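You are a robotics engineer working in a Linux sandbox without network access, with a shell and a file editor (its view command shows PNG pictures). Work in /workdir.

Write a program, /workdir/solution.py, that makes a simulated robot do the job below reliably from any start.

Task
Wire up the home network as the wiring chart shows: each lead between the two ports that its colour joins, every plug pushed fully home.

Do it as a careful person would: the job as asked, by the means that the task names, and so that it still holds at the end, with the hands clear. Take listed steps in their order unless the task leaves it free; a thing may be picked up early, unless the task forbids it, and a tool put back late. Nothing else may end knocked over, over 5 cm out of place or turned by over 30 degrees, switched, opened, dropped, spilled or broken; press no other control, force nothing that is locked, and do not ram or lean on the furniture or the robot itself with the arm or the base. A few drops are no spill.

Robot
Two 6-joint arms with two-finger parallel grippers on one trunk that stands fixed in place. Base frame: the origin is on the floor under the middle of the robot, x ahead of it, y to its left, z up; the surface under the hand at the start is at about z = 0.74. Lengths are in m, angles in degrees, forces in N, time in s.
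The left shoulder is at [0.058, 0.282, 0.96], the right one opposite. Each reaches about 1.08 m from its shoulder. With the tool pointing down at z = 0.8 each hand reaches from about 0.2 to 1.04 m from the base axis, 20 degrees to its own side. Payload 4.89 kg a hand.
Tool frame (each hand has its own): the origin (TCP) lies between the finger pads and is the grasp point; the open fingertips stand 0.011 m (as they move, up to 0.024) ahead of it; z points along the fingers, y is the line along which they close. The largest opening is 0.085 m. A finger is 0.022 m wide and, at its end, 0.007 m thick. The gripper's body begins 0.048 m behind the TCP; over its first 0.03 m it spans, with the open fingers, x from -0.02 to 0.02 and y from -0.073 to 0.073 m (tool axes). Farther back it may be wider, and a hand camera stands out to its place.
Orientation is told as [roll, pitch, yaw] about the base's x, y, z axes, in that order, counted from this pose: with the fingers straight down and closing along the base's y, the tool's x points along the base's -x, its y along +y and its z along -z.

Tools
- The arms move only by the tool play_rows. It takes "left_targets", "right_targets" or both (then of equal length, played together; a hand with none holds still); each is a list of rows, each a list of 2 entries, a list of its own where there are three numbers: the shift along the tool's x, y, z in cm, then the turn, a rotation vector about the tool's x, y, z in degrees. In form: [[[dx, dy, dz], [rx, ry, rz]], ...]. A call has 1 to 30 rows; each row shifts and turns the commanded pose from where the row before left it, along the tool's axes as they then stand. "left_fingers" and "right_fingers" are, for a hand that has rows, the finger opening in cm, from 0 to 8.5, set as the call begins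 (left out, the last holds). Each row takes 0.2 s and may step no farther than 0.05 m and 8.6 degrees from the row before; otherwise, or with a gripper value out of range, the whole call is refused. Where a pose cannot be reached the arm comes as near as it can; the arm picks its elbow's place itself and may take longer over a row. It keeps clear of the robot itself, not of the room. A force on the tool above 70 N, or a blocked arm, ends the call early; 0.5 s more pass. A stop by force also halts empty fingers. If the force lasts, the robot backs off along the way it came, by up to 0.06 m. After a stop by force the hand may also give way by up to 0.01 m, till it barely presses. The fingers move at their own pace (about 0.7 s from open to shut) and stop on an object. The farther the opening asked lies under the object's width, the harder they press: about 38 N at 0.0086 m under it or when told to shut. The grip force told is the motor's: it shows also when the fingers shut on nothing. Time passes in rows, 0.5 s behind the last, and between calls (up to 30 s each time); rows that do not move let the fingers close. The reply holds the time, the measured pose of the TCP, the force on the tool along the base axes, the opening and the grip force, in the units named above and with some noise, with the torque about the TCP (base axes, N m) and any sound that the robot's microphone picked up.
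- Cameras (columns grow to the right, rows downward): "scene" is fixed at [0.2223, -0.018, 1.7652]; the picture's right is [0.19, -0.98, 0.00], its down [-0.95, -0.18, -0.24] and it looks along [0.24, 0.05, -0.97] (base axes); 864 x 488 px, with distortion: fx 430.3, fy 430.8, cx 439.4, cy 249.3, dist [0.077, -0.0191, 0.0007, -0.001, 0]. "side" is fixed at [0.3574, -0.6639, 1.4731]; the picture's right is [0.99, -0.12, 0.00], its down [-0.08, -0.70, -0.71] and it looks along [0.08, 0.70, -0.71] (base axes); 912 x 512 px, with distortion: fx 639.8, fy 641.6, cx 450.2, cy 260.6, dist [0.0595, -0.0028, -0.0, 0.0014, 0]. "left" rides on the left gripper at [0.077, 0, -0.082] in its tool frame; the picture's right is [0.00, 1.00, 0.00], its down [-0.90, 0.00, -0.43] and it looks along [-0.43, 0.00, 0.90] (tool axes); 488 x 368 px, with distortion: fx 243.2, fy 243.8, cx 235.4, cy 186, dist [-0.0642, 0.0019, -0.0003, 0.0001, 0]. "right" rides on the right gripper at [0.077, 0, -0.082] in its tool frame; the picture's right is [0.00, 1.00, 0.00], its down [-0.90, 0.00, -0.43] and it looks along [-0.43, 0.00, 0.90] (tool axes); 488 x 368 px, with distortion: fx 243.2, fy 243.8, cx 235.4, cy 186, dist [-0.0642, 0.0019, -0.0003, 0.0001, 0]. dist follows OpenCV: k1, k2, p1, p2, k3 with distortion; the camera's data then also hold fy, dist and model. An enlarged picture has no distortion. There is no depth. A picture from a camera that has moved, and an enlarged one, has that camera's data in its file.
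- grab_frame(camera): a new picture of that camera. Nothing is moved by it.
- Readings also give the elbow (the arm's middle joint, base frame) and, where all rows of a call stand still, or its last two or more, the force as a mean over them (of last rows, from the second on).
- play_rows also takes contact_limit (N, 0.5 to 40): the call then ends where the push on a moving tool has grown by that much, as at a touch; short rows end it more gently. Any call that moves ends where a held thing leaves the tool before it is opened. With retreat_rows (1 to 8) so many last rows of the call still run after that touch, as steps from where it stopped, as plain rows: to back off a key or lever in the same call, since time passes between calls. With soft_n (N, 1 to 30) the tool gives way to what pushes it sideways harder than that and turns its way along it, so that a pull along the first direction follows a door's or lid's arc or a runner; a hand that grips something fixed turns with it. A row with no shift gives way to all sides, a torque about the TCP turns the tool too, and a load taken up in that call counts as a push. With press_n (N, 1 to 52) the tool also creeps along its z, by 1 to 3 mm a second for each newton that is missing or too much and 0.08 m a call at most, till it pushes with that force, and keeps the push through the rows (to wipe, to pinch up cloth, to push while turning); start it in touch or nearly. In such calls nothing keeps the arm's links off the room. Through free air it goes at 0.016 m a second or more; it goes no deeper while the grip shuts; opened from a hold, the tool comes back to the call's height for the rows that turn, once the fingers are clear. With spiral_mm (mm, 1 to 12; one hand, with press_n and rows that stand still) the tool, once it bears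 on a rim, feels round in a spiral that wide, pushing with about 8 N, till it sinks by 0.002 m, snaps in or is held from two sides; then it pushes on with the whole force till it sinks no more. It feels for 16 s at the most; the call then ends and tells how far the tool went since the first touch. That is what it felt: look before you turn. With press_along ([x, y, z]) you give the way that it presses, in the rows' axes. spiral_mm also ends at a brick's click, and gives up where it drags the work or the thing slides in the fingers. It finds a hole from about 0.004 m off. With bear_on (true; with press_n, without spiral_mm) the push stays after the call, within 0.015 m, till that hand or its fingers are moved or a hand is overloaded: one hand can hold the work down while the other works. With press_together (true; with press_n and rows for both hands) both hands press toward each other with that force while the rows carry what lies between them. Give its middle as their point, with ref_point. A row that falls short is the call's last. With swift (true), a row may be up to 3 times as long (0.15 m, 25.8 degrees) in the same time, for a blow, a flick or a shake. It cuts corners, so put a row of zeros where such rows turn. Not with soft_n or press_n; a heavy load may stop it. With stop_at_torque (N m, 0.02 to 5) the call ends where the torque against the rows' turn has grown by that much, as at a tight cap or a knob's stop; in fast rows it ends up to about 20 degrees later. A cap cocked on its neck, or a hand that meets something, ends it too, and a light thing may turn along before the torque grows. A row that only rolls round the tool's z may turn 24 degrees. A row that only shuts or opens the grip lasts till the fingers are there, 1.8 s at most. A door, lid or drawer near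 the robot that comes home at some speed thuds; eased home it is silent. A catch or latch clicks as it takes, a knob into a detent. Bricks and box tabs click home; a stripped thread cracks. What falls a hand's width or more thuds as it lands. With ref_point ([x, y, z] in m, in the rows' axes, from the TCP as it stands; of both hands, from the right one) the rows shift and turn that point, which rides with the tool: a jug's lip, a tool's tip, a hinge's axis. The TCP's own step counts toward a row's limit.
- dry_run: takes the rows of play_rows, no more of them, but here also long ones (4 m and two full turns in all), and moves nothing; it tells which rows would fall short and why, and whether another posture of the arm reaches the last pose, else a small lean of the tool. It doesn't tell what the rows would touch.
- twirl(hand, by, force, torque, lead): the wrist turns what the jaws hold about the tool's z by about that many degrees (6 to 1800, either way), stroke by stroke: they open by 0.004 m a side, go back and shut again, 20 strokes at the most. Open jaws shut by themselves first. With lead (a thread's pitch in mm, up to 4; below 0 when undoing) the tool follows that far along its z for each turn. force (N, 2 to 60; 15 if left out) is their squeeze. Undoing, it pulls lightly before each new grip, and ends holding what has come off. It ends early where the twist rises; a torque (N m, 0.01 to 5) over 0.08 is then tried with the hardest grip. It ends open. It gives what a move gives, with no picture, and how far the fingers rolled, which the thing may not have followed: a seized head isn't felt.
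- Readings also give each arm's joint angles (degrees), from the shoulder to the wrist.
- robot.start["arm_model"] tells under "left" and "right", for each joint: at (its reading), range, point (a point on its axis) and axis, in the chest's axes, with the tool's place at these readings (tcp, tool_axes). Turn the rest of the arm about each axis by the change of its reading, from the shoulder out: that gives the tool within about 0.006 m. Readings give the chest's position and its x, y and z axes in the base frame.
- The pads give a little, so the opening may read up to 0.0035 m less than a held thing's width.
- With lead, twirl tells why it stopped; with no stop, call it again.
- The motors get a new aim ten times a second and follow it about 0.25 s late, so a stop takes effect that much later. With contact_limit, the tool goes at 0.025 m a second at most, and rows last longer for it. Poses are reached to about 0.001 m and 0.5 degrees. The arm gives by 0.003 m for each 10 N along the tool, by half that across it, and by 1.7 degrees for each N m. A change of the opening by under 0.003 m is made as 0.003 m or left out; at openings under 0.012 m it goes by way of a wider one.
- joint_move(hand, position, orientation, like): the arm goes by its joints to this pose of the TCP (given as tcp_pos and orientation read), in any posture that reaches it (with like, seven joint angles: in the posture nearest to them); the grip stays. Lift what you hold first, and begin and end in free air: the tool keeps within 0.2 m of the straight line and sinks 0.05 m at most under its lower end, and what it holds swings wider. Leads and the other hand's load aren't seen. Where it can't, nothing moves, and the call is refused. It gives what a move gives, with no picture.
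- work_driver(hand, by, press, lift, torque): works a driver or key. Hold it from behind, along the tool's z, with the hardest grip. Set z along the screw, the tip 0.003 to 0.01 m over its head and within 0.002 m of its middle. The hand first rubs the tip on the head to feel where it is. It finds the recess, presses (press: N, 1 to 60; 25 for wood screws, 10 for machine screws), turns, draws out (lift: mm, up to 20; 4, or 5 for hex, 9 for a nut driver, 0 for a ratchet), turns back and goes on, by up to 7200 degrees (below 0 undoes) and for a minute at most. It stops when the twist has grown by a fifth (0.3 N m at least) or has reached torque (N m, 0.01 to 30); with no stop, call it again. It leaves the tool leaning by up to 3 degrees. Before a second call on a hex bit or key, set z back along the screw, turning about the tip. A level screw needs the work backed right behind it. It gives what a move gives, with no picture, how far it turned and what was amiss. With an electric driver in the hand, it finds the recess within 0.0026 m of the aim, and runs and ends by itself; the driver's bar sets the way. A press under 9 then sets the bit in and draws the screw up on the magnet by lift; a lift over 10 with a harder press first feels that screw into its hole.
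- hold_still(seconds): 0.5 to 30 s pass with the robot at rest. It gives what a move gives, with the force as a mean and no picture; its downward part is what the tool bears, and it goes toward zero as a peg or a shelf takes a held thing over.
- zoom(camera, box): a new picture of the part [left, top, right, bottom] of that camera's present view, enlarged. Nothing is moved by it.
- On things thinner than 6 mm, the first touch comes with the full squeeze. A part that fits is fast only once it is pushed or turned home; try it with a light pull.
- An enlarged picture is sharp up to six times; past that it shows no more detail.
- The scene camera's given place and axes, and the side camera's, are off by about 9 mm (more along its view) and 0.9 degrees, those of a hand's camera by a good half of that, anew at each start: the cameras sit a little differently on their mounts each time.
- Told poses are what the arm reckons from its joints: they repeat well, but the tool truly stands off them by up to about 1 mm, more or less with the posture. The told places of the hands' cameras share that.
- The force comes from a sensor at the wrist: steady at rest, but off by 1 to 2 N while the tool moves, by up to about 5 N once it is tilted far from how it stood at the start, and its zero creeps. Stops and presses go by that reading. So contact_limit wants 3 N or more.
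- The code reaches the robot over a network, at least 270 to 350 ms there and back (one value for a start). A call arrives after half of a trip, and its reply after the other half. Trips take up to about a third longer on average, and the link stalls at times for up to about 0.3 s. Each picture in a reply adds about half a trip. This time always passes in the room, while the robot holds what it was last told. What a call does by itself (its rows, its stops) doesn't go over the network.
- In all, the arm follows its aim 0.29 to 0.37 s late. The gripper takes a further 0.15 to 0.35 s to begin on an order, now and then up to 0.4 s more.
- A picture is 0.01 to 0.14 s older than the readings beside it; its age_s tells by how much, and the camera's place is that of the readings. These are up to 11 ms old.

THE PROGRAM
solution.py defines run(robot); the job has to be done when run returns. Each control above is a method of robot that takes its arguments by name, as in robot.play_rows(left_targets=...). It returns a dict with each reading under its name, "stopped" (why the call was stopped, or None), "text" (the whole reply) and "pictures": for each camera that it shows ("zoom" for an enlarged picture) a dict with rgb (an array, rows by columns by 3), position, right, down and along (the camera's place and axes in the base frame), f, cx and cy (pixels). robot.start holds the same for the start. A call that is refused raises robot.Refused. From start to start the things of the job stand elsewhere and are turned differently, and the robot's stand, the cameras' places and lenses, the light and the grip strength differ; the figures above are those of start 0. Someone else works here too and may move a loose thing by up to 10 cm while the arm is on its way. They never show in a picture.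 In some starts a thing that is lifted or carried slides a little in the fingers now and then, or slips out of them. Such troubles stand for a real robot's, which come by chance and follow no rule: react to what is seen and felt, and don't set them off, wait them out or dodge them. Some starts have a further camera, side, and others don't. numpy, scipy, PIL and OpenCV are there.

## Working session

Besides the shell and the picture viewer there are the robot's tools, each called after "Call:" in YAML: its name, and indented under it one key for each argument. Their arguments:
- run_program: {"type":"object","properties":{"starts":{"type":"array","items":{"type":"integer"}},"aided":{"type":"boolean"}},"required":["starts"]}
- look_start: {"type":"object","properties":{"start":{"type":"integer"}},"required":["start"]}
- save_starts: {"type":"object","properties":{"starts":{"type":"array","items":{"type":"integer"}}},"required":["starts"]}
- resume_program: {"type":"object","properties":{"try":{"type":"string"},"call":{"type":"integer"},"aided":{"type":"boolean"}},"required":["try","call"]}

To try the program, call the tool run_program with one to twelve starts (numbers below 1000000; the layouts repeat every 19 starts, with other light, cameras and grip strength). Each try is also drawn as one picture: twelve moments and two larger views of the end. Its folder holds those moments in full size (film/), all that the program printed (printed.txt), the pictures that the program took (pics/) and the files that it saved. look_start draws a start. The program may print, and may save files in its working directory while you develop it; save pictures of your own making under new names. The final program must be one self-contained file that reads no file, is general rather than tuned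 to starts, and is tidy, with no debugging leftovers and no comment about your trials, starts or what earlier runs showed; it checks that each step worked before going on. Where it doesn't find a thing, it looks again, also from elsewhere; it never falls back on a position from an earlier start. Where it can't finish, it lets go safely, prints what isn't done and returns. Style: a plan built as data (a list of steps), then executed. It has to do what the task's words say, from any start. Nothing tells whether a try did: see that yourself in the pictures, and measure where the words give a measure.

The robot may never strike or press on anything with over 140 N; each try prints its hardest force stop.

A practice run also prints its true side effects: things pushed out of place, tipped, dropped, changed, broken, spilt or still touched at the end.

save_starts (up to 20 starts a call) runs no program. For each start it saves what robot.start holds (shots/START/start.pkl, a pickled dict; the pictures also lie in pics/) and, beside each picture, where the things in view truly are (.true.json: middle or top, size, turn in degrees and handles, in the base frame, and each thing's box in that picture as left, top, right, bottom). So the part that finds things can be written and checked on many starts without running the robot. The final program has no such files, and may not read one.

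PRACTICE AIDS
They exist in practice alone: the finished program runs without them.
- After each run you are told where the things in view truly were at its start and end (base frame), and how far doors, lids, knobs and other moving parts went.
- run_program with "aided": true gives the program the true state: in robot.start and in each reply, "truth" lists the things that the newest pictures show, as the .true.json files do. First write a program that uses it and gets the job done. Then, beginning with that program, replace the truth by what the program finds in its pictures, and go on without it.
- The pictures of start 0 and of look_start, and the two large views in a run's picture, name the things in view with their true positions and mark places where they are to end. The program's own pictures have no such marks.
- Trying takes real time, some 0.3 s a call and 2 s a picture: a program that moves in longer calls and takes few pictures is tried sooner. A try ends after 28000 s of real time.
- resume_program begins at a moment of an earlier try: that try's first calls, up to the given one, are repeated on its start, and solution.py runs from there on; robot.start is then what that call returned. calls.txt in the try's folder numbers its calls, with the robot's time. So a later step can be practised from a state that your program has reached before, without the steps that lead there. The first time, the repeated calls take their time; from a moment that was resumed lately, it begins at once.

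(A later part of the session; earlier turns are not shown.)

```bash
cd /workdir && cat src/50_hand.py
```

```text
# ---------------------------------------------------------------- handling one plug

CELL = 0.001
FINGER_REACH = 0.024
GRIP_BACK = 0.0145
GRIP_HEIGHT = 0.0188
THINNEST_PLUG = 0.007
THINNEST_CABLE = 0.0008
CABLE_OPENING = 0.013
CABLE_STEP = 0.005
TRAVEL_HEIGHT = 0.125
CLEAR_HEIGHT = 0.3
RACK_HEIGHT = 0.082
RACK_HALF_LENGTH = 0.315


@dataclass
class Grip:
    """Where a held plug's front end lies from the TCP (x ahead, z up), and how it is pitched."""
    plug: Plug
    offset: np.ndarray
    pitch: float

    def plug_in(self, hand):
        return replace(self.plug, pos=hand.pos + turned(hand.angles) @ self.offset,
                       angles=hand.angles + [self.plug.angles[0], self.pitch, 0.0])

    def tool_pose(self, front, yaw):
        """The tool pose in which the plug lies level with its front end at that point."""
        angles = np.array([0.0, -self.pitch, yaw])
        return front - turned(angles) @ self.offset, angles


def over(hand, pos, height=TRAVEL_HEIGHT):
    return np.array([pos[0], pos[1], hand.rack.origin[2] + height])


def gripper_points(pos, angles, opening):
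    """Points on the sides of the gripper and under its camera."""
    heights = np.arange(-FINGER_REACH, 0.0701, 0.004)
    wide = np.interp(heights, [-FINGER_REACH, -0.005, 0.027, 0.07], [opening / 2 + 0.007, opening / 2 + 0.017, opening / 2 + 0.033, 0.066])
    deep = np.interp(heights, [-FINGER_REACH, 0.027, 0.046, 0.047], [0.011, 0.015, 0.015, 0.02])
    points = [np.c_[x * deep, y * wide, heights] for x in (-1, 1) for y in np.linspace(-1, 1, 9)]
    points.append(np.array([[x, y, 0.062] for x in (-0.1, -0.055) for y in (-0.025, 0.025)]))
    return pos + np.concatenate(points) @ turned(angles).T


def off_table(hand, pos, angles, opening, gap):
    """The TCP's place, raised if need be so that the gripper keeps a gap to the table."""
    return pos + max(0.0, hand.rack.origin[2] + gap - gripper_points(pos, angles, opening)[:, 2].min()) * UP


def has_room(rack, seated, pos, angles, opening):
    """Whether the gripper can come down to this pose past the devices and the plugs in them."""
    x, y, z = rack.local(gripper_points(pos, angles, opening)).T
    hits = (x > -0.002) & (np.abs(y) < RACK_HALF_LENGTH) & (z < RACK_HEIGHT)
    for name in seated:
        half = np.where(x > -0.04, 0.011, 0.005)
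        hits |= (x > -0.06) & (np.abs(y - PORTS[name][0]) < half) & (z < PORT_HEIGHT + half)
    return not hits.any()


def grasp_pose(hand, plug):
    """The tool pose for gripping a plug, leaning back for one that points up, and the opening to come down with."""
    yaw = hand.yaw_for(plug.middle, plug.angles[2])
    angles = np.array([0.0, max(plug.angles[1], -25.0) if plug.angles[1] < -4.5 else 0.0, yaw])
    opening = plug.section[0] + 0.010 + 0.0005 * abs(wrapped(yaw - plug.angles[2]))
    pos = plug.world([-GRIP_BACK, 0.0, 0.0]) + turned(angles) @ [0.0, 0.0, GRIP_HEIGHT]
    return off_table(hand, pos, angles, opening, 0.0008), angles, opening


@dataclass
class View:
    """A level rectangle seen from above: its points, their colours, which were seen, and which leads they are like."""
    grid: np.ndarray
    rgb: np.ndarray
    seen: np.ndarray
    like: dict

    @property
    def cables(self):
        return np.maximum.reduce(list(self.like.values()))

    def pixels(self, points):
        """The rows and columns of points."""
        corner = self.grid[0, 0]
        return (points - corner) @ np.array([self.grid[1, 0] - corner, self.grid[0, 1] - corner]).T / CELL ** 2

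    def sample(self, image, points):
        return map_coordinates(image, np.moveaxis(self.pixels(points), -1, 0), order=1)


def top_view(shots, white, middle, yaw, extent):
    ahead, left = heading(yaw), heading(yaw + 90.0)
    shape = tuple(round(side / CELL) for side in extent)
    grid = plane_grid(middle + extent[0] / 2 * ahead + extent[1] / 2 * left, -CELL * ahead, -CELL * left, shape)
    rgb, seen = mosaic(shots, grid)
    if not seen.any():
        raise Setback("the camera did not get the place in view")
    rgb[~seen] = np.median(rgb[seen], axis=0)
    return View(grid, rgb, seen, likeness(rgb, white, CELL))


def strands_near(shot, white, plug):
    """The points (x, y in the plug's frame) at which cable other than its own end lies round a plug."""
    view = top_view([shot], white, plug.middle - 0.002 * UP, plug.angles[2], (0.13, 0.09))
    x, y, _ = np.moveaxis((view.grid - plug.pos) @ turned([0.0, 0.0, plug.angles[2]]), -1, 0)
    body = (x < 0.006) & (np.abs(y) < np.where(x > -BODY_LENGTH - 0.004, plug.section[0] / 2 + 0.0025, 0.0055))
    tip = (x > -0.002) & (x < TIPS[plug.kind][0] + 0.007) & (np.abs(y) < TIPS[plug.kind][1] / 2 + 0.003)
    light = tints(view.rgb, white)[0].astype(np.float32)
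    masks = {colour: values > 0.95 for colour, values in view.like.items()}
    masks["black"] &= ~body & ~tip & (light < np.median(light) - 0.6)
    thin, wide = (cv2.morphologyEx(light, cv2.MORPH_TOPHAT, np.ones((size, size))) for size in (7, 21))
    masks["white"] = ~tip & ((view.like["white"] > 0.15) & (thin > 0.14) | (view.like["white"] > 0.6) & (wide > 0.22))
    masks[plug.colour] &= ~body
    found = np.zeros(x.shape, bool)
    for mask in masks.values():
        mask = cv2.morphologyEx((view.seen & mask).astype(np.uint8), cv2.MORPH_OPEN, np.ones((2, 2)))
        _, labels, stats, _ = cv2.connectedComponentsWithStats(mask)
        found |= (mask > 0) & (np.hypot(stats[:, 2], stats[:, 3]) > 16)[labels]
    return np.c_[x[found], y[found]]


def fit_guess(hand, guess, shots):
    """The best fit of either kind of a lead's plugs round a guess, lying flat or on its side, low or propped up."""
    fits = []
    for height in (0.009, 0.026):
        sight = guess.middle - shots[-1].origin
        pos = guess.pos + sight * (hand.rack.origin[2] + height - guess.middle[2]) / sight[2]
        for roll in (0.0, 90.0):
            for kind in kinds_of(guess.colour):
                if not roll or kind != "barrel" and max(fit.score for fit in fits) < 0.85:
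                    start = Plug(guess.colour, kind, pos, np.array([roll, 0.0, guess.angles[2]]))
                    fit = fit_plug(start, shots, hand.white, [0.004, 0.003, 0.004, 12.0, 12.0, 6.0])
                    fits.append(replace(fit, score=fit.score - 0.0005 * roll))
        if max(fit.score for fit in fits) > 0.6:
            break
    return max(fits, key=lambda fit: fit.score)


def examine(hand, plug):
    """Look at a plug from nearby, from two sides, and give its exact kind and pose."""
    pos, (_, _, yaw), opening = grasp_pose(hand, plug)
    aside = heading(yaw + 90.0)
    if aside @ heading(hand.rack.yaw) * (hand.rack.local(pos)[0] + 0.15) > 0.0:
        aside = -aside
    shots = []
    for spot in (over(hand, pos + 0.06 * aside, TRAVEL_HEIGHT + 0.02), over(hand, pos)):
        hand.travel(spot, [0.0, 0.0, yaw], fingers=opening, settle=1)
        shots.append(hand.look(plug.middle, 2.8))
    view = top_view(shots[1:], hand.white, plug.middle, yaw, (0.13, 0.13))
    near = view.seen & (np.linalg.norm(view.grid - plug.middle, axis=-1) < 0.02)
    best = replace(plug, score=0.0)
    for guess in match_plugs(plug.colour, view.like[plug.colour], view.grid, yaw, near)[:2] + [plug]:
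        if best.score < 0.6:
            best = max(best, fit_guess(hand, guess, shots), key=lambda fit: fit.score)
    if best.score < 0.42 or any(np.linalg.norm(best.pos - hand.rack.port(name)) < 0.005 for name in CHART[plug.colour]):
        raise Setback("no loose plug where one seemed to lie")
    if abs(best.angles[1]) < 4.5 and best.middle[2] < over(hand, best.pos, best.section[1] / 2 + 0.0035)[2]:
        flat = replace(best, pos=over(hand, best.pos, best.section[1] / 2), angles=best.angles * [1.0, 0.0, 1.0])
        best = fit_plug(flat, shots[1:], hand.white, [0.002, 0.002, 0.00005, 3.0, 0.1, 2.0])
    return replace(best, strands=strands_near(shots[1], hand.white, best))


def lower(hand, pos, angles):
    """Come down to a pose, the last part slowly; tell whether nothing was in the way."""
    hand.reckon()
    done = (hand.go(pos + 0.006 * UP, angles, step=0.005, contact_limit=4.0)
            and hand.go(pos, angles, step=0.0015, contact_limit=4.0))
    if not done:
        hand.shift(0.0005 * UP)
    return done


def rise(hand, fingers=None, height=TRAVEL_HEIGHT):
    """Lift the empty hand; if a loop of cable holds a finger, follow its pull till it slips off."""
    if fingers is not None:
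        hand.grip(fingers)
    idle = hand.force
    for _ in range(6):
        goal = over(hand, hand.aim, height)
        if hand.aim[2] > goal[2] - 0.002 or hand.go(goal, step=0.015, contact_limit=6.0):
            return
        pull = hand.rack.origin - hand.pos if hand.stopped == "out of reach" else hand.force - idle
        hand.shift(0.04 * heading(bearing(pull)) - 0.01 * UP, step=0.01, contact_limit=8.0)
    raise Setback("a finger is caught in a lead")


def crowding(strands, opening):
    """How far to a plug's left each of these points lies that is where the fingers would close on it."""
    x, y = strands.T
    return y[(x > -BODY_LENGTH - 0.004) & (x < -0.002) & (np.abs(y) < opening / 2 + 0.006)]


def pick(hand, plug, seated):
    """Grip a plug by the sides of its body, and draw it from under any cable on its tip."""
    pos, angles, opening = grasp_pose(hand, plug)
    hand.go(over(hand, pos), angles, fingers=opening)
    lower(hand, pos, angles)
    if hand.pos[2] > pos[2] + 0.0055:
        raise Setback("the fingers came down on something")
    seen = fit_plug(plug, [hand.look(plug.middle, 2.8)], hand.white, [0.006, 0.002, 0.0007, 4.0, 3.0, 5.0])
    if seen.score < 0.4:
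        raise Setback("the plug has moved")
    pos = grasp_pose(hand, replace(seen, angles=np.r_[plug.angles[:2], seen.angles[2]]))[0]
    if np.linalg.norm(pos[:2] - hand.pos[:2]) > 0.002 and has_room(hand.rack, seated, pos, angles, opening):
        hand.go(np.r_[pos[:2], hand.aim[2]], step=0.003, contact_limit=6.0)
    width = hand.grip(0.0)
    if width < THINNEST_PLUG:
        raise Setback("the fingers shut on nothing")
    offset = turned(hand.angles).T @ (seen.pos - hand.pos) * [1.0, 0.0, 1.0]
    lies = [replace(seen, kind=kind, angles=np.array([roll, 0.0, 0.0])) for kind in kinds_of(plug.colour) for roll in (0.0, 90.0)]
    grip = Grip(min(lies, key=lambda lie: abs(lie.section[0] - width)), offset, seen.angles[1] - hand.angles[1])
    x, y = plug.strands.T
    back = hand.aim - 0.022 * heading(angles[2]) + 0.002 * UP
    if np.any((x > -BODY_LENGTH / 2) & (x < TIPS[plug.kind][0]) & (np.abs(y) < 0.012)) and has_room(hand.rack, seated, back, angles, width):
        hand.go(back, step=0.004, contact_limit=4.0)
    return grip


def carry(hand, pos, angles):
    """Lift the held plug and take it over a pose, stopping if its lead catches."""
    for spot, turn in ((over(hand, hand.aim), hand.aim_angles), (over(hand, pos), angles)):
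        arrived = hand.travel(spot, turn, step=0.02, contact_limit=6.0)
        if hand.width < THINNEST_PLUG:
            raise Setback("the plug slipped out")
        if not arrived:
            raise Setback("the lead is caught")


def slide(hand, plug, pos, angles, way):
    """Lay the shut fingertips on a plug at that pose, and slide it slowly by that way over the table."""
    hand.go(over(hand, pos), angles, fingers=0.0, settle=1)
    hand.reckon()
    if hand.go(pos + 0.008 * UP, step=0.005, contact_limit=4.0):
        hand.go(over(hand, pos, plug.section[1] + FINGER_REACH - 0.004), step=0.001, contact_limit=3.0)
    if not hand.stopped or hand.pos[2] > pos[2] + 0.008:
        raise Setback("the fingertips did not meet the plug")
    hand.shift(-0.0013 * UP)
    hand.shift(way, step=0.0015, contact_limit=12.0)
    rise(hand)


def drag_pose(rack, plug):
    """The tool pose in which the shut fingertips lie on a plug near the devices."""
    x, y, z = rack.local(plug.middle)
    return rack.world([min(x + 0.003, -0.0175), y, z + plug.section[1] / 2 + FINGER_REACH]), np.array([0.0, 0.0, rack.yaw])


def drag_out(hand, plug, distance):
    """Slide a plug till it is that far from the devices."""
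    rack = hand.rack
    depth = rack.local(plug.middle)[0]
    way = -heading(rack.yaw) * (distance + depth + 0.022)
    if depth > -0.013:
        way = -0.018 * heading(rack.yaw) - 0.035 * heading(plug.angles[2])
    slide(hand, plug, *drag_pose(rack, plug), way)


def follow_cable(view, plug):
    """Points along a plug's cable, from its boot on, found by keeping the best of many smooth paths."""
    like = cv2.GaussianBlur(np.maximum(view.like[plug.colour], 0.4 * view.cables), (0, 0), 0.001 / CELL)
    bends = np.arange(-30.0, 31.0, 6.0)
    paths = plug.world([[-BODY_LENGTH - BOOT_LENGTH, aside, 0.0] for aside in (-0.002, 0.0, 0.002)])[:, None]
    yaws, merits = np.full(3, plug.angles[2] + 180.0), np.zeros(3)
    for _ in range(56):
        ways = (yaws[:, None] + bends).ravel()
        ends = np.repeat(paths[:, -1], len(bends), axis=0) + CABLE_STEP * heading(ways)
        gains = (merits[:, None] - (bends / 36.0) ** 2).ravel() + view.sample(like, ends)
        order = np.argsort(-gains)
        distinct = np.unique(np.round(np.c_[ends[order] / 0.0015, ways[order] / 12.0]), axis=0, return_index=True)[1]
        kept = order[np.sort(distinct)[:300]]
        paths, yaws, merits = np.concatenate([paths[kept // len(bends)], ends[kept, None]], axis=1), ways[kept], gains[kept]
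    return paths[0]


@dataclass
class Hold:
    """A place at which to grip a plug's cable: the tool's pose, the yaw away from the plug, and how far off that is."""
    pos: np.ndarray
    angles: np.ndarray
    away: float
    length: float


def cable_holds(hand, view, plug, path, seated):
    """The places at which a hand can grip a plug's cable; those near the plug and clear of other cable first."""
    under_fingers = [[x, side * y, 0.0] for x in np.linspace(-0.014, 0.014, 15) for y in (0.006, 0.008, 0.01, 0.012, 0.014) for side in (-1, 1)]
    cables, holds = view.cables, []
    for index in range(3, len(path) - 2):
        away = bearing(path[index + 2] - path[index - 2])
        facing = hand.arm_heading(path[index])
        hold = Hold(over(hand, path[index], FINGER_REACH + 0.0008), np.array([0.0, 0.0, facing + wrapped(2.0 * (away - facing)) / 2.0]),
                    away, BODY_LENGTH / 2 + BOOT_LENGTH + index * CABLE_STEP)
        own = view.sample(view.like[plug.colour], path[index - 2:index + 3]).mean()
        crowding = view.sample(cables, path[index] + under_fingers @ turned(hold.angles).T).mean()
        if own > 0.5 and hand.slack(hold.pos, hold.angles) > 0.015 and has_room(hand.rack, seated, hold.pos, hold.angles, CABLE_OPENING):
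            holds.append((2.0 * crowding + 0.1 * (1.0 - own) + 0.6 * abs(hold.length - 0.05), index, hold))
    return [hold for _, _, hold in sorted(holds)]


def tug(hand, colour, hold, pos, angles):
    """Grip a plug's cable, and draw the plug after the hand to that pose."""
    hand.travel(over(hand, hold.pos), hold.angles, fingers=CABLE_OPENING, settle=1)
    ground = over(hand, hold.pos, 0.004)
    view = top_view([hand.look(ground, 2.8)], hand.white, ground, hold.angles[2], (0.09, 0.09))
    offsets = np.linspace(-0.008, 0.008, 17)
    across, along = (np.outer(offsets, heading(hold.angles[2] + turn)) for turn in (90.0, 0.0))
    ridge = view.sample(cv2.GaussianBlur(view.like[colour], (0, 0), 0.0015 / CELL), ground + across[:, None] + along).mean(axis=1)
    if ridge.max() < 0.4:
        raise Setback("the cable is not where it seemed to lie")
    spot = hold.pos + across[np.argmax(ridge - 20.0 * np.abs(offsets))]
    hand.go(over(hand, spot))
    lower(hand, spot, hold.angles)
    if hand.pos[2] > spot[2] + 0.006:
        raise Setback("the fingers came down on something")
    if hand.grip(0.0) < THINNEST_CABLE:
        raise Setback("the fingers shut on nothing")
    if hand.go(np.r_[hand.aim[:2], pos[2]] + 0.025 * heading(hold.away), step=0.005, contact_limit=5.0):
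        hand.go(pos, angles, step=0.01, contact_limit=5.0)
    rise(hand, CABLE_OPENING + 0.005)


def put_down(hand, grip, place, roll):
    """Lay the held plug on the table at a place, rolled by so much."""
    angles = np.array([roll, -np.clip(grip.pitch, -10.0, 25.0), hand.yaw_for(place.pos, place.angles[2])])
    pos = over(hand, place.pos, grip.plug.section[1] / 2 + 0.001) - turned(angles) @ grip.offset
    pos = off_table(hand, pos, angles, hand.width + 0.012, 0.002)
    carry(hand, pos, angles)
    lower(hand, pos, angles)
    rise(hand, hand.width + 0.012)


def measure_grip(hand, grip):
    """Look at the held plug; give the grip as it is now, or None, and the picture."""
    known = grip.plug_in(hand)
    shot = hand.look(known.world([-0.005, 0.0, 0.0]), 2.5)
    for leeway in ([0.003, 0.0018, 0.0008, 1.0, 3.0, 1.0], [0.006, 0.001, 0.003, 1.0, 12.0, 1.0]):
        seen = fit_plug(known, [shot], hand.white, leeway)
        if seen.score > 0.3:
            held = replace(grip.plug, score=seen.score)
            return Grip(held, turned(hand.angles).T @ (seen.pos - hand.pos), seen.angles[1] - hand.angles[1]), shot
    return None, shot


def recentre(hand, grip):
    """Mend the calibration by how far a held plug seemed to lie off the middle of the fingers."""
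    if grip.plug.score > 0.5:
        error = 0.7 * grip.offset[1]
        hand.mount = hand.mount - error * np.eye(6)[0]
        hand.rack = replace(hand.rack, origin=hand.rack.world([0.0, -0.7 * error, 0.0]))


def snapped_in(hand):
    return "snap" in hand.heard or "click" in hand.heard


def push_home(hand, grip, port):
    """Push the held plug into a port till it goes no farther; tell whether it snapped in."""
    inward, tip = heading(hand.rack.yaw), TIPS[grip.plug.kind][0]
    idle, snapped, push = hand.force @ inward, False, 0.0
    gap = (port - grip.plug_in(hand).pos) @ inward
    for _ in range(14):
        before, stroke = gap, 0.002 if push > 35.0 else 0.004
        hand.shift(stroke * inward, step=0.001)
        push, gap = idle - hand.force @ inward, (port - grip.plug_in(hand).pos) @ inward
        snapped = snapped or snapped_in(hand)
        on_face = push > 10.0 and gap > tip - 0.003 and before - gap < 0.15 * stroke
        if hand.stopped or on_face or push > (25.0 if snapped else 56.0) or gap < -0.006:
            break
    hand.go(hand.pos, hand.aim_angles)
    return snapped


def feel_for_port(hand):
    """Feel round with the held plug's tip on the device till it finds the hole; tell whether it snapped in."""
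    hand.play([STILL] * 2, press_n=12.0, spiral_mm=5.0, press_along=(hand.axes.T @ heading(hand.rack.yaw)).tolist())
    hand.rest()
    return snapped_in(hand)


def insert(hand, grip, name):
    """Bring the held plug before a port, line it up by sight and push it home; tell whether that worked."""
    rack = hand.rack
    port, inward, tip = rack.port(name), heading(rack.yaw), TIPS[grip.plug.kind][0]
    carry(hand, *grip.tool_pose(port - (tip + 0.013) * inward, rack.yaw))
    for up in (0.0005, 0.002, -0.002):
        if not hand.go(*grip.tool_pose(port - (tip + 0.013) * inward, rack.yaw), step=0.005, settle=1, contact_limit=6.0):
            if (port - grip.plug_in(hand).pos) @ inward > tip - 0.002:
                return False
            break
        grip, shot = measure_grip(hand, grip)
        if grip is None or not -8.0 < grip.pitch < 28.0 or grip.offset[0] < 0.011:
            return False
        aim = locate_port(shot, rack, name, port, 0.0045)
        if aim is None:
            aim, grip = port, replace(grip, offset=grip.offset * [1.0, 0.0, 1.0])
        aim = aim + up * UP
        hand.reckon()
        if not hand.go(*grip.tool_pose(aim - (tip + 0.006) * inward, rack.yaw), step=0.004, contact_limit=5.0):
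            continue
        for gap in (0.003, 0.001):
            hand.trim(*grip.tool_pose(aim - (tip + gap) * inward, rack.yaw), 0.002 * inward)
        home = push_home(hand, grip, port)
        if not home and (port - grip.plug_in(hand).pos) @ inward > tip - 0.003:
            home = feel_for_port(hand) | push_home(hand, grip, port)
        if hand.width < THINNEST_PLUG:
            raise Setback("the plug slipped out")
        seen = None if home else measure_grip(hand, grip)[0]
        if home or (seen is not None and (port - seen.plug_in(hand).pos) @ inward < 0.002):
            break
        grip = seen or grip
    else:
        hand.shift(-0.025 * inward, step=0.005, contact_limit=25.0)
        return False
    rise(hand, hand.width + 0.012)
    recentre(hand, grip)
    return True


def press_again(hand, plug, name):
    """Grip a plug that stands in its port, and push it home."""
    pos, angles = plug.world([-GRIP_BACK - 0.002, 0.0, GRIP_HEIGHT]), np.array([0.0, 0.0, hand.rack.yaw])
    hand.go(over(hand, pos), angles, fingers=plug.section[0] + 0.01)
    if lower(hand, pos, angles) and hand.grip(0.0) > THINNEST_PLUG:
        push_home(hand, Grip(plug, turned(hand.angles).T @ (plug.pos - hand.pos), 0.0), hand.rack.port(name))
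    rise(hand, plug.section[0] + 0.012)


def plug_in_port(hand, colour, name):
    """Look at a port from above, from up to three places; give the plug that is in it, or None."""
    rack = hand.rack
    home = Plug(colour, PORTS[name][1], rack.port(name) - 0.001 * heading(rack.yaw), np.array([0.0, 0.0, rack.yaw]))
    for aside in (0.0, 0.04, -0.04):
        hand.travel(over(hand, home.world([-0.015, hand.sign * aside, 0.0]), TRAVEL_HEIGHT + 0.02), home.angles, fingers=0.03, settle=1)
        fit = fit_plug(home, [hand.look(home.middle, 4.0)], hand.white, [0.004, 0.001, 0.0002, 1.0, 1.5, 2.0])
        if fit.score > 0.45:
            return fit
    return None
```

```bash
cd /workdir && cat src/60_job.py
```

```text
# ---------------------------------------------------------------- the job

CALIBRATION_VIEWS = ((30.0, 0.0, 0.27), (55.0, -30.0, 0.26), (55.0, 0.0, 0.24), (55.0, 30.0, 0.26))
TRIES = 8
MOVES = 10
ROOM = 0.072
SURE_SCORE = 0.62


class Job:
    """What is known of the workplace, and the steps that a plan can name."""

    def __init__(self, robot):
        self.hands = {side: Hand(robot, side) for side in ("left", "right")}
        self.hand = None
        self.seated, self.pushed_at = set(), set()
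        self.view = self.table = None
        self.attempt, self.pushes = 0, 0
        self.ruled_out, self.moves, self.tried_at = [], [], []

    def use(self, hand):
        """Let one hand work, with the other one out of its way."""
        if self.hand is not hand:
            self.stand_clear()
            self.hand = hand
            hand.travel(*self.doorway(hand))
        return hand

    @staticmethod
    def doorway(hand):
        """The pose by which a hand comes to the table and leaves it."""
        return np.array([0.38, hand.sign * 0.64, 1.22]), [0.0, 0.0, hand.sign * 20.0]

    def park(self, hand):
        if hand.rack is not None:
            rise(hand, height=CLEAR_HEIGHT)
            hand.travel(hand.rack.world([-0.17, hand.sign * 0.2, 0.36]), [0.0, 0.0, 0.0])
        hand.travel(*self.doorway(hand))
        hand.go(np.array([-0.02, hand.sign * 0.82, 1.22]), [0.0, 0.0, hand.sign * 80.0])

    def find_devices(self):
        """Look for the row of devices from above, from up to three places."""
        for ahead, height in ((0.48, 1.25), (0.42, 1.3), (0.55, 1.25)):
            shots = []
            for hand in self.hands.values():
                hand.go(np.array([ahead, hand.sign * 0.2, height]), [0.0, 5.0, 0.0], settle=2)
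                shots.append(hand.look(np.array([ahead + 0.14, hand.sign * 0.1, 0.8]), 1.3))
            rack = find_rack(shots)
            if rack is not None:
                for hand in self.hands.values():
                    self.park(hand)
                    hand.rack = rack
                return
        raise Setback("the devices were not found")

    def calibrate_camera(self, side):
        """Calibrate a hand's camera on the ports, from other places at each new attempt."""
        hand, aside = self.use(self.hands[side]), (0.0, 0.03, 0.06, -0.02)[self.attempt % 4]
        rack, shots, places = hand.rack, [], [0.19 - aside, -0.03 + aside]
        hand.travel(rack.world([-0.15, hand.sign * 0.2, 0.3]), [0.0, 0.0, rack.yaw])
        for tilt, yaw, distance in CALIBRATION_VIEWS:
            for place in places:
                target = rack.world([0.0, hand.sign * place, PORT_HEIGHT])
                hand.go(*view_pose(target, distance, tilt, rack.yaw + hand.sign * yaw), settle=2)
                shots.append(hand.look(target, 1.7).remounted(-hand.mount))
            places.reverse()
        hand.go(rack.world([-0.17, hand.sign * 0.1, 0.3]), [0.0, 0.0, rack.yaw], settle=1)
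        mount, rack, agreeing = calibrate(shots, rack)
        if agreeing < 25 or abs(rack.origin[2] - TABLE_Z) > 0.006:
            raise Setback("the views of the ports do not agree")
        for other in self.hands.values():
            if not other.mount.any():
                other.rack = rack
        hand.mount = mount
        table = rack.world([-0.17, 0.0, 0.0])
        hand.white = np.median(hand.look(table, 1.5).rgb.reshape(-1, 3), axis=0)
        hand.white /= hand.white.mean()

    def survey(self):
        """Look over the table before the devices, from another place at each new attempt."""
        hand, rack, aside = self.hand, self.hand.rack, (0.0, 0.12, -0.06)[self.attempt % 3]
        rise(hand, height=CLEAR_HEIGHT)
        if not hand.travel(rack.world([-0.19, hand.sign * (0.04 + aside), 0.47]), [0.0, 2.0, rack.yaw], fingers=0.03, settle=2):
            raise Setback("the hand did not get over the table")
        shots = [hand.look(rack.world([x, y, 0.0]), 2.5) for x in (-0.09, -0.28) for y in (0.2, -0.2)]
        self.view = top_view(shots, hand.white, rack.world([-0.18, 0.0, 0.007]), rack.yaw, (0.44, 0.92))
        x, y, _ = np.moveaxis(rack.local(self.view.grid), -1, 0)
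        beside = np.abs(y) > RACK_HALF_LENGTH
        table = table_top(self.view.rgb, self.view.seen, ~beside & (x > -0.03), hand.white, CELL)
        self.table = np.where(beside, table, np.logical_or.accumulate(table[::-1])[::-1] & (x < 0.002))
        eye = rack.local(shots[0].origin)
        scale = (eye[2] - PORT_HEIGHT) / (eye[2] - 0.007)
        for colour, like in self.view.like.items():
            for name in self.seated.intersection(CHART[colour]):
                like[(eye[0] + scale * (x - eye[0]) > -0.04) & (np.abs(eye[1] + scale * (y - eye[1]) - PORTS[name][0]) < 0.013)] = 0.0

    def loose_plugs(self, colour):
        """The plugs of a lead that the last survey shows on the table; doubtful ones only if there are no others."""
        plugs = match_plugs(colour, self.view.like[colour], self.view.grid, self.hand.rack.yaw, self.table)
        plugs = [plug for plug in plugs if not self.is_ruled_out(plug)] or plugs
        return [plug for plug in plugs if plug is plugs[0] or plug.score > max(0.55, plugs[0].score - 0.4)][:len(self.open_ports(colour))]

    def is_ruled_out(self, plug):
        return any(np.linalg.norm(plug.middle - spot) < 0.015 for spot in self.ruled_out)

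    def open_ports(self, colour):
        return [name for name in CHART[colour] if name not in self.seated]

    def clearance(self, plug):
        return -self.hand.rack.local(plug.middle)[0]

    def reach(self, hand, plug=None, name=None):
        """The least slack that a hand has at a plug and at a port."""
        poses = []
        if plug is not None:
            poses.append(grasp_pose(hand, plug)[:2])
        if name is not None:
            poses.append((hand.rack.port(name) + GRIP_HEIGHT * UP, [0.0, 0.0, hand.rack.yaw]))
        return min(hand.slack(spot, angles) for pos, angles in poses for spot in (pos, over(hand, pos)))

    def choose_plug(self, colour, name):
        """The loose plug for a port: a sure one of its kind; a near one with room to grip it, or else the outer one."""
        self.survey()
        plugs, rack = self.loose_plugs(colour), self.hand.rack
        if not plugs:
            raise Setback("no loose plug was seen")

        def cost(plug):
            cramped = not has_room(rack, self.seated, *grasp_pose(self.hand, plug))
            way = -self.clearance(plug) if cramped else np.linalg.norm(plug.pos - rack.port(name)) + 2.0 * self.clearance(plug)
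            return plug.score < SURE_SCORE, plug.kind != PORTS[name][1], cramped, way
        return min(plugs, key=cost)

    def hand_for(self, plug=None, name=None):
        """Take the hand that best reaches a plug and a port, or else the plug; the working one if it does well."""
        def merit(hand):
            both = self.reach(hand, plug, name)
            return both > 0.04 and hand is self.hand, max(both, 0.01), self.reach(hand, plug) if plug else both
        return self.use(max(self.hands.values(), key=merit))

    def clear_places(self, plug, path, name, near):
        """Places before the devices at which a hand could fetch a plug for a port: bare ones near a point first.

        The plug and a path of its cable don't count as in the way.
        """
        view, rack = self.view, self.hand.rack
        bare = (view.cables < 0.6).astype(np.uint8)
        for points, wide in ((plug.world([[0.008, 0.0, 0.0], [-BODY_LENGTH, 0.0, 0.0]]), 0.022), (path, 0.008)):
            cv2.polylines(bare, [view.pixels(points)[:, ::-1].astype(np.int32)], False, 1, round(wide / CELL))
        room = CELL * cv2.distanceTransform(bare & self.table, cv2.DIST_L2, 3)[::10, ::10].ravel()
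        spots = view.grid[::10, ::10].reshape(-1, 3)
        order = np.argsort(np.linalg.norm(spots - near, axis=1) - 12.0 * np.minimum(room, 0.032))
        for spot in spots[order][room[order] > 0.0]:
            place = replace(plug, pos=spot, angles=np.array([0.0, 0.0, rack.yaw]))
            if self.is_open(spot) and max(self.reach(hand, place, name) for hand in self.hands.values()) > 0.02:
                yield spot

    def on_table(self, point):
        return self.view.sample(self.table, point[None])[0]

    def is_open(self, point):
        """Whether a point is over the table before the devices, and far enough from them for the gripper."""
        x, y, _ = self.hand.rack.local(point)
        return x < -0.115 and abs(y) < 0.29 and self.on_table(point)

    def drag(self, plug, _name):
        drag_out(self.hand, plug, max(ROOM, self.clearance(plug) + 0.015))

    def part(self, plug, name):
        """Slide a plug aslant from what lies beside it, the way on which least is in the way."""
        _, angles, opening = grasp_pose(self.hand, plug)
        frame = turned([0.0, 0.0, plug.angles[2]])
        ways = [way for way in 0.05 * heading(np.array([20.0, -20.0, 160.0, -160.0])) if self.is_open(plug.middle + frame @ way)]
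        if ways:
            way = min(ways, key=lambda way: sum(len(crowding(plug.strands - share * way[:2], opening)) for share in (0.3, 0.6, 1.0)))
            slide(self.hand, plug, plug.middle + (plug.section[1] / 2 + FINGER_REACH) * UP, angles * UP, frame @ way)
        else:
            self.tug(plug, name)

    def pulls(self, plug, name):
        """Holds on a plug's cable and poses to draw them to: first those that bring the plug to a clear place."""
        hand, rack = self.hand, self.hand.rack
        path = follow_cable(self.view, plug)
        anchors = [rack.port(port) for port in self.seated.intersection(CHART[plug.colour])]
        holds = [hold for hold in cable_holds(hand, self.view, plug, path, self.seated)
                 if self.on_table(hold.pos) and all(np.linalg.norm(hold.pos - spot) > 0.015 for spot in self.tried_at)]
        for hold in holds[:6]:
            near = hold.pos + max(0.0, 0.09 - hold.length) * heading(hold.away)
            for spot in self.clear_places(plug, path[:round(hold.length / CABLE_STEP) + 12], name, near):
                way = bearing(spot - plug.middle)
                pos, turn = spot + hold.length * heading(way), wrapped(way - hold.away)
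                if (np.linalg.norm(spot - plug.middle) > 0.06 and abs(turn) < 70.0
                        and all(np.linalg.norm(pos - anchor) < LEAD_LENGTH - hold.length - 0.08 for anchor in anchors)):
                    yield hold, pos, hold.angles + [0.0, 0.0, turn]
        for hold in holds:
            onward = rack.local(hold.pos + 0.08 * heading(hold.away))
            yield hold, rack.world(np.clip(onward, [-0.28, -0.25, 0.0], [-0.14, 0.25, 0.0])), hold.angles

    def tug(self, plug, name):
        """Draw a plug by its cable into the open."""
        for hold, spot, angles in self.pulls(plug, name):
            pos = over(self.hand, spot, FINGER_REACH + 0.018)
            if self.hand.slack(pos, angles) > 0.015 and self.is_open(pos):
                self.tried_at.append(hold.pos)
                tug(self.hand, plug.colour, hold, pos, angles)
                return
        raise Setback("there is no way to draw the plug by its cable")

    def fetch(self, plug, name):
        """Pick up a plug and push it into its port; or else lay it down for a new grip."""
        hand = self.hand
        self.tried_at.append(plug.middle)
        grip = pick(hand, plug, self.seated)
        name = min(self.open_ports(plug.colour), key=lambda port: (PORTS[port][1] != grip.plug.kind, port != name))
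        square = PORTS[name][1] == grip.plug.kind and abs(hand.width - BODIES[grip.plug.kind][1]) < 0.0009
        if square and self.reach(hand, name=name) > 0.005:
            self.pushed_at.add(name)
            self.pushes += 1
            if insert(hand, grip, name):
                self.seated.add(name)
                return
        roll, yaw = (55.0 * (-1.0) ** len(self.moves), hand.rack.yaw) if grip.plug.on_side else (0.0, plug.angles[2])
        for spot in self.clear_places(plug, follow_cable(self.view, plug)[:10], name, plug.middle):
            place = replace(plug, pos=spot + 0.01 * heading(yaw), angles=np.array([0.0, 0.0, yaw]))
            if self.reach(hand, place) > 0.015:
                put_down(hand, grip, place, roll)
                return
        raise Setback("there is no place to lay the plug")

    def moves_for(self, plug):
        """What can be done with a plug, the most promising first."""
        rack = self.hand.rack
        pos, angles, opening = grasp_pose(self.hand, plug)
        if plug.strands is None:
            return [self.tug]
        if not has_room(rack, self.seated, pos, angles, opening):
            return [self.drag, self.tug] if has_room(rack, self.seated, *drag_pose(rack, plug), 0.0) else [self.tug]
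        crowd = crowding(plug.strands, opening)
        crowded = len(crowd) > 20
        covered = crowded and max(crowd.min(), -crowd.max()) < plug.section[0] / 2
        if covered or plug.angles[1] > 25.0:
            return [self.tug, self.fetch]
        if crowded or any(np.linalg.norm(plug.middle - spot) < 0.005 for spot in self.tried_at):
            return [self.tug, self.fetch] if self.part in self.moves[-3:] else [self.part]
        return [self.fetch, self.tug]

    def advance(self, colour, name):
        """Bring a loose plug into its port, or to where it is easier to grip; no move is made three times running."""
        plug = self.choose_plug(colour, name)
        hand = self.hand_for(plug, name)
        if self.reach(hand, plug) > 0.005 and not self.is_ruled_out(plug):
            self.ruled_out.append(plug.middle)
            plug = examine(hand, plug)
        self.ruled_out = []
        move = min(self.moves_for(plug), key=lambda move: self.moves[-2:] == [move, move])
        self.moves.append(move)
        move(plug, name)

    def next_to_clear(self, colour):
        """A loose plug that lies under a lead's ports, or one in its way out; and the clearance that it needs."""
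        rack, found, goal = self.hand.rack, None, ROOM + 0.02
        plugs = [plug for lead in CHART for plug in self.loose_plugs(lead) if plug.score > SURE_SCORE and not self.is_ruled_out(plug)]
        for plug in sorted(plugs, key=self.clearance):
            aside = rack.local(plug.middle)[1]
            if found is not None:
                if self.clearance(plug) < goal + 0.02 and abs(aside - rack.local(found.middle)[1]) < 0.035:
                    found, goal = plug, goal + 0.035
            elif self.clearance(plug) < ROOM and min(abs(aside - PORTS[name][0]) for name in CHART[colour]) < 0.13:
                found = plug
        return found, goal

    def clear_ports(self, colour):
        """Draw loose plugs out from under a lead's ports, where they could not be gripped once those are filled."""
        while len(self.moves) < MOVES // 2:
            self.survey()
            plug, goal = self.next_to_clear(colour)
            if plug is None:
                return
            hand = self.hand_for(plug)
            self.ruled_out.append(plug.middle)
            plug = examine(hand, plug)
            self.ruled_out.pop()
            self.moves.append(self.drag)
            if has_room(hand.rack, self.seated, *drag_pose(hand.rack, plug), 0.0):
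                drag_out(hand, plug, goal)
            else:
                self.tug(plug, None)

    def secure(self, colour, name):
        """Look whether a port has its plug, and push that again if it stands out."""
        hand = self.hand_for(name=name)
        for _ in range(3):
            plug = plug_in_port(hand, colour, name)
            if plug is None:
                self.seated.discard(name)
                self.pushed_at.discard(name)
                return False
            if name in self.seated and hand.rack.local(plug.pos)[0] > -0.0009:
                return True
            self.seated.add(name)
            self.pushes += 1
            press_again(hand, plug, name)
        raise Setback("the plug does not go home")

    def connect(self, colour, name):
        """See to it that a port has its plug fully home."""
        while not (name in self.pushed_at and self.secure(colour, name)):
            if len(self.moves) >= MOVES:
                raise Setback("the plug is not in yet")
            self.advance(colour, name)

    def let_go(self):
        """Set down what the working hand holds, away from the devices, and lift the hand clear."""
        hand = self.hand
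        if hand is not None and hand.rack is not None:
            if THINNEST_CABLE < hand.width < 0.024 and hand.squeeze > 5.0:
                hand.shift(-max(0.0, 0.13 + hand.rack.local(hand.aim)[0]) * heading(hand.rack.yaw), step=0.005, contact_limit=6.0)
                lower(hand, off_table(hand, over(hand, hand.aim, 0.0), hand.aim_angles, 0.03, 0.003), hand.aim_angles)
            rise(hand, hand.width + 0.012 if hand.squeeze > 5.0 else None)

    def stand_clear(self):
        if self.hand is not None:
            self.park(self.hand)

    def hindrance(self, colour, points):
        """How much a seated lead is likely to be in the way at these points of another, most of all near the devices."""
        rack = self.hand.rack
        ports, out = np.array([rack.port(name) for name in CHART[colour]]), -heading(rack.yaw)
        sag = math.sqrt(LEAD_LENGTH ** 2 - np.sum((ports[0] - ports[1]) ** 2)) / 2
        hull = cv2.convexHull(np.float32([*ports, *(ports + 0.08 * out), ports.mean(axis=0) + (sag + 0.02) * out])[:, :2].copy())
        inside = np.array([cv2.pointPolygonTest(hull, tuple(point[:2]), True) for point in points])
        depth = rack.local(points)[:, 0]
        return np.mean(ramp(inside, -0.04, 0.02) + ramp(depth, -0.12, -0.02) * (0.5 + 3.5 * ramp(inside, -0.13, -0.02)) + 0.1 * depth)

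    def wiring_plan(self):
        """The steps of the wiring: the leads in the order in which they least cover each other."""
        rack = self.hand.rack
        plugs = {colour: self.loose_plugs(colour) for colour in CHART}
        ends = {colour: [np.r_[[plug.middle] * 4, follow_cable(self.view, plug)[:40:5]] for plug in plugs[colour]] for colour in CHART}
        costs = {(first, later): sum(self.hindrance(first, end) for end in ends[later]) for first, later in permutations(CHART, 2)}
        plan = []
        for colour in min(permutations(CHART), key=lambda order: sum(costs[pair] for pair in combinations(order, 2))):
            start = plugs[colour][0].pos if plugs[colour] else rack.origin
            names = sorted(CHART[colour], key=lambda name: (PORTS[name][1] == "barrel", np.linalg.norm(rack.port(name) - start)))
            plan += [("clear_ports", colour)] + [("connect", colour, name) for name in names]
        return plan

    def execute(self, plan):
        """Carry out each step, trying again after a setback; give the steps that were not done."""
        undone = []
        for step, *arguments in plan:
            self.ruled_out, self.moves, self.tried_at = [], [], []
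            for self.attempt in range(TRIES):
                try:
                    getattr(self, step)(*arguments)
                    break
                except Setback as setback:
                    print(f"{step} {', '.join(arguments)}: {setback}")
                    with suppress(Setback):
                        self.let_go()
            else:
                undone.append((step, *arguments))
        return undone


SETUP_PLAN = [("find_devices",), ("calibrate_camera", "right"), ("calibrate_camera", "left"), ("survey",)]
CHECK_PLAN = sorted((("connect", colour, name) for colour in CHART for name in CHART[colour]), key=lambda step: -PORTS[step[2]][0])


def run(robot):
    job = Job(robot)
    undone = CHECK_PLAN
    if not any(job.execute([step]) for step in SETUP_PLAN):
        job.execute(job.wiring_plan())
        for _ in range(3):
            pushes = job.pushes
            undone = job.execute(CHECK_PLAN)
            if job.pushes == pushes:
                break
    job.execute([("stand_clear",)])
    for _, colour, name in undone:
        print(f"Not done: the {colour} lead is not home in {name}.")
    if not undone:
        print("All five leads are wired as the chart shows.")
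```

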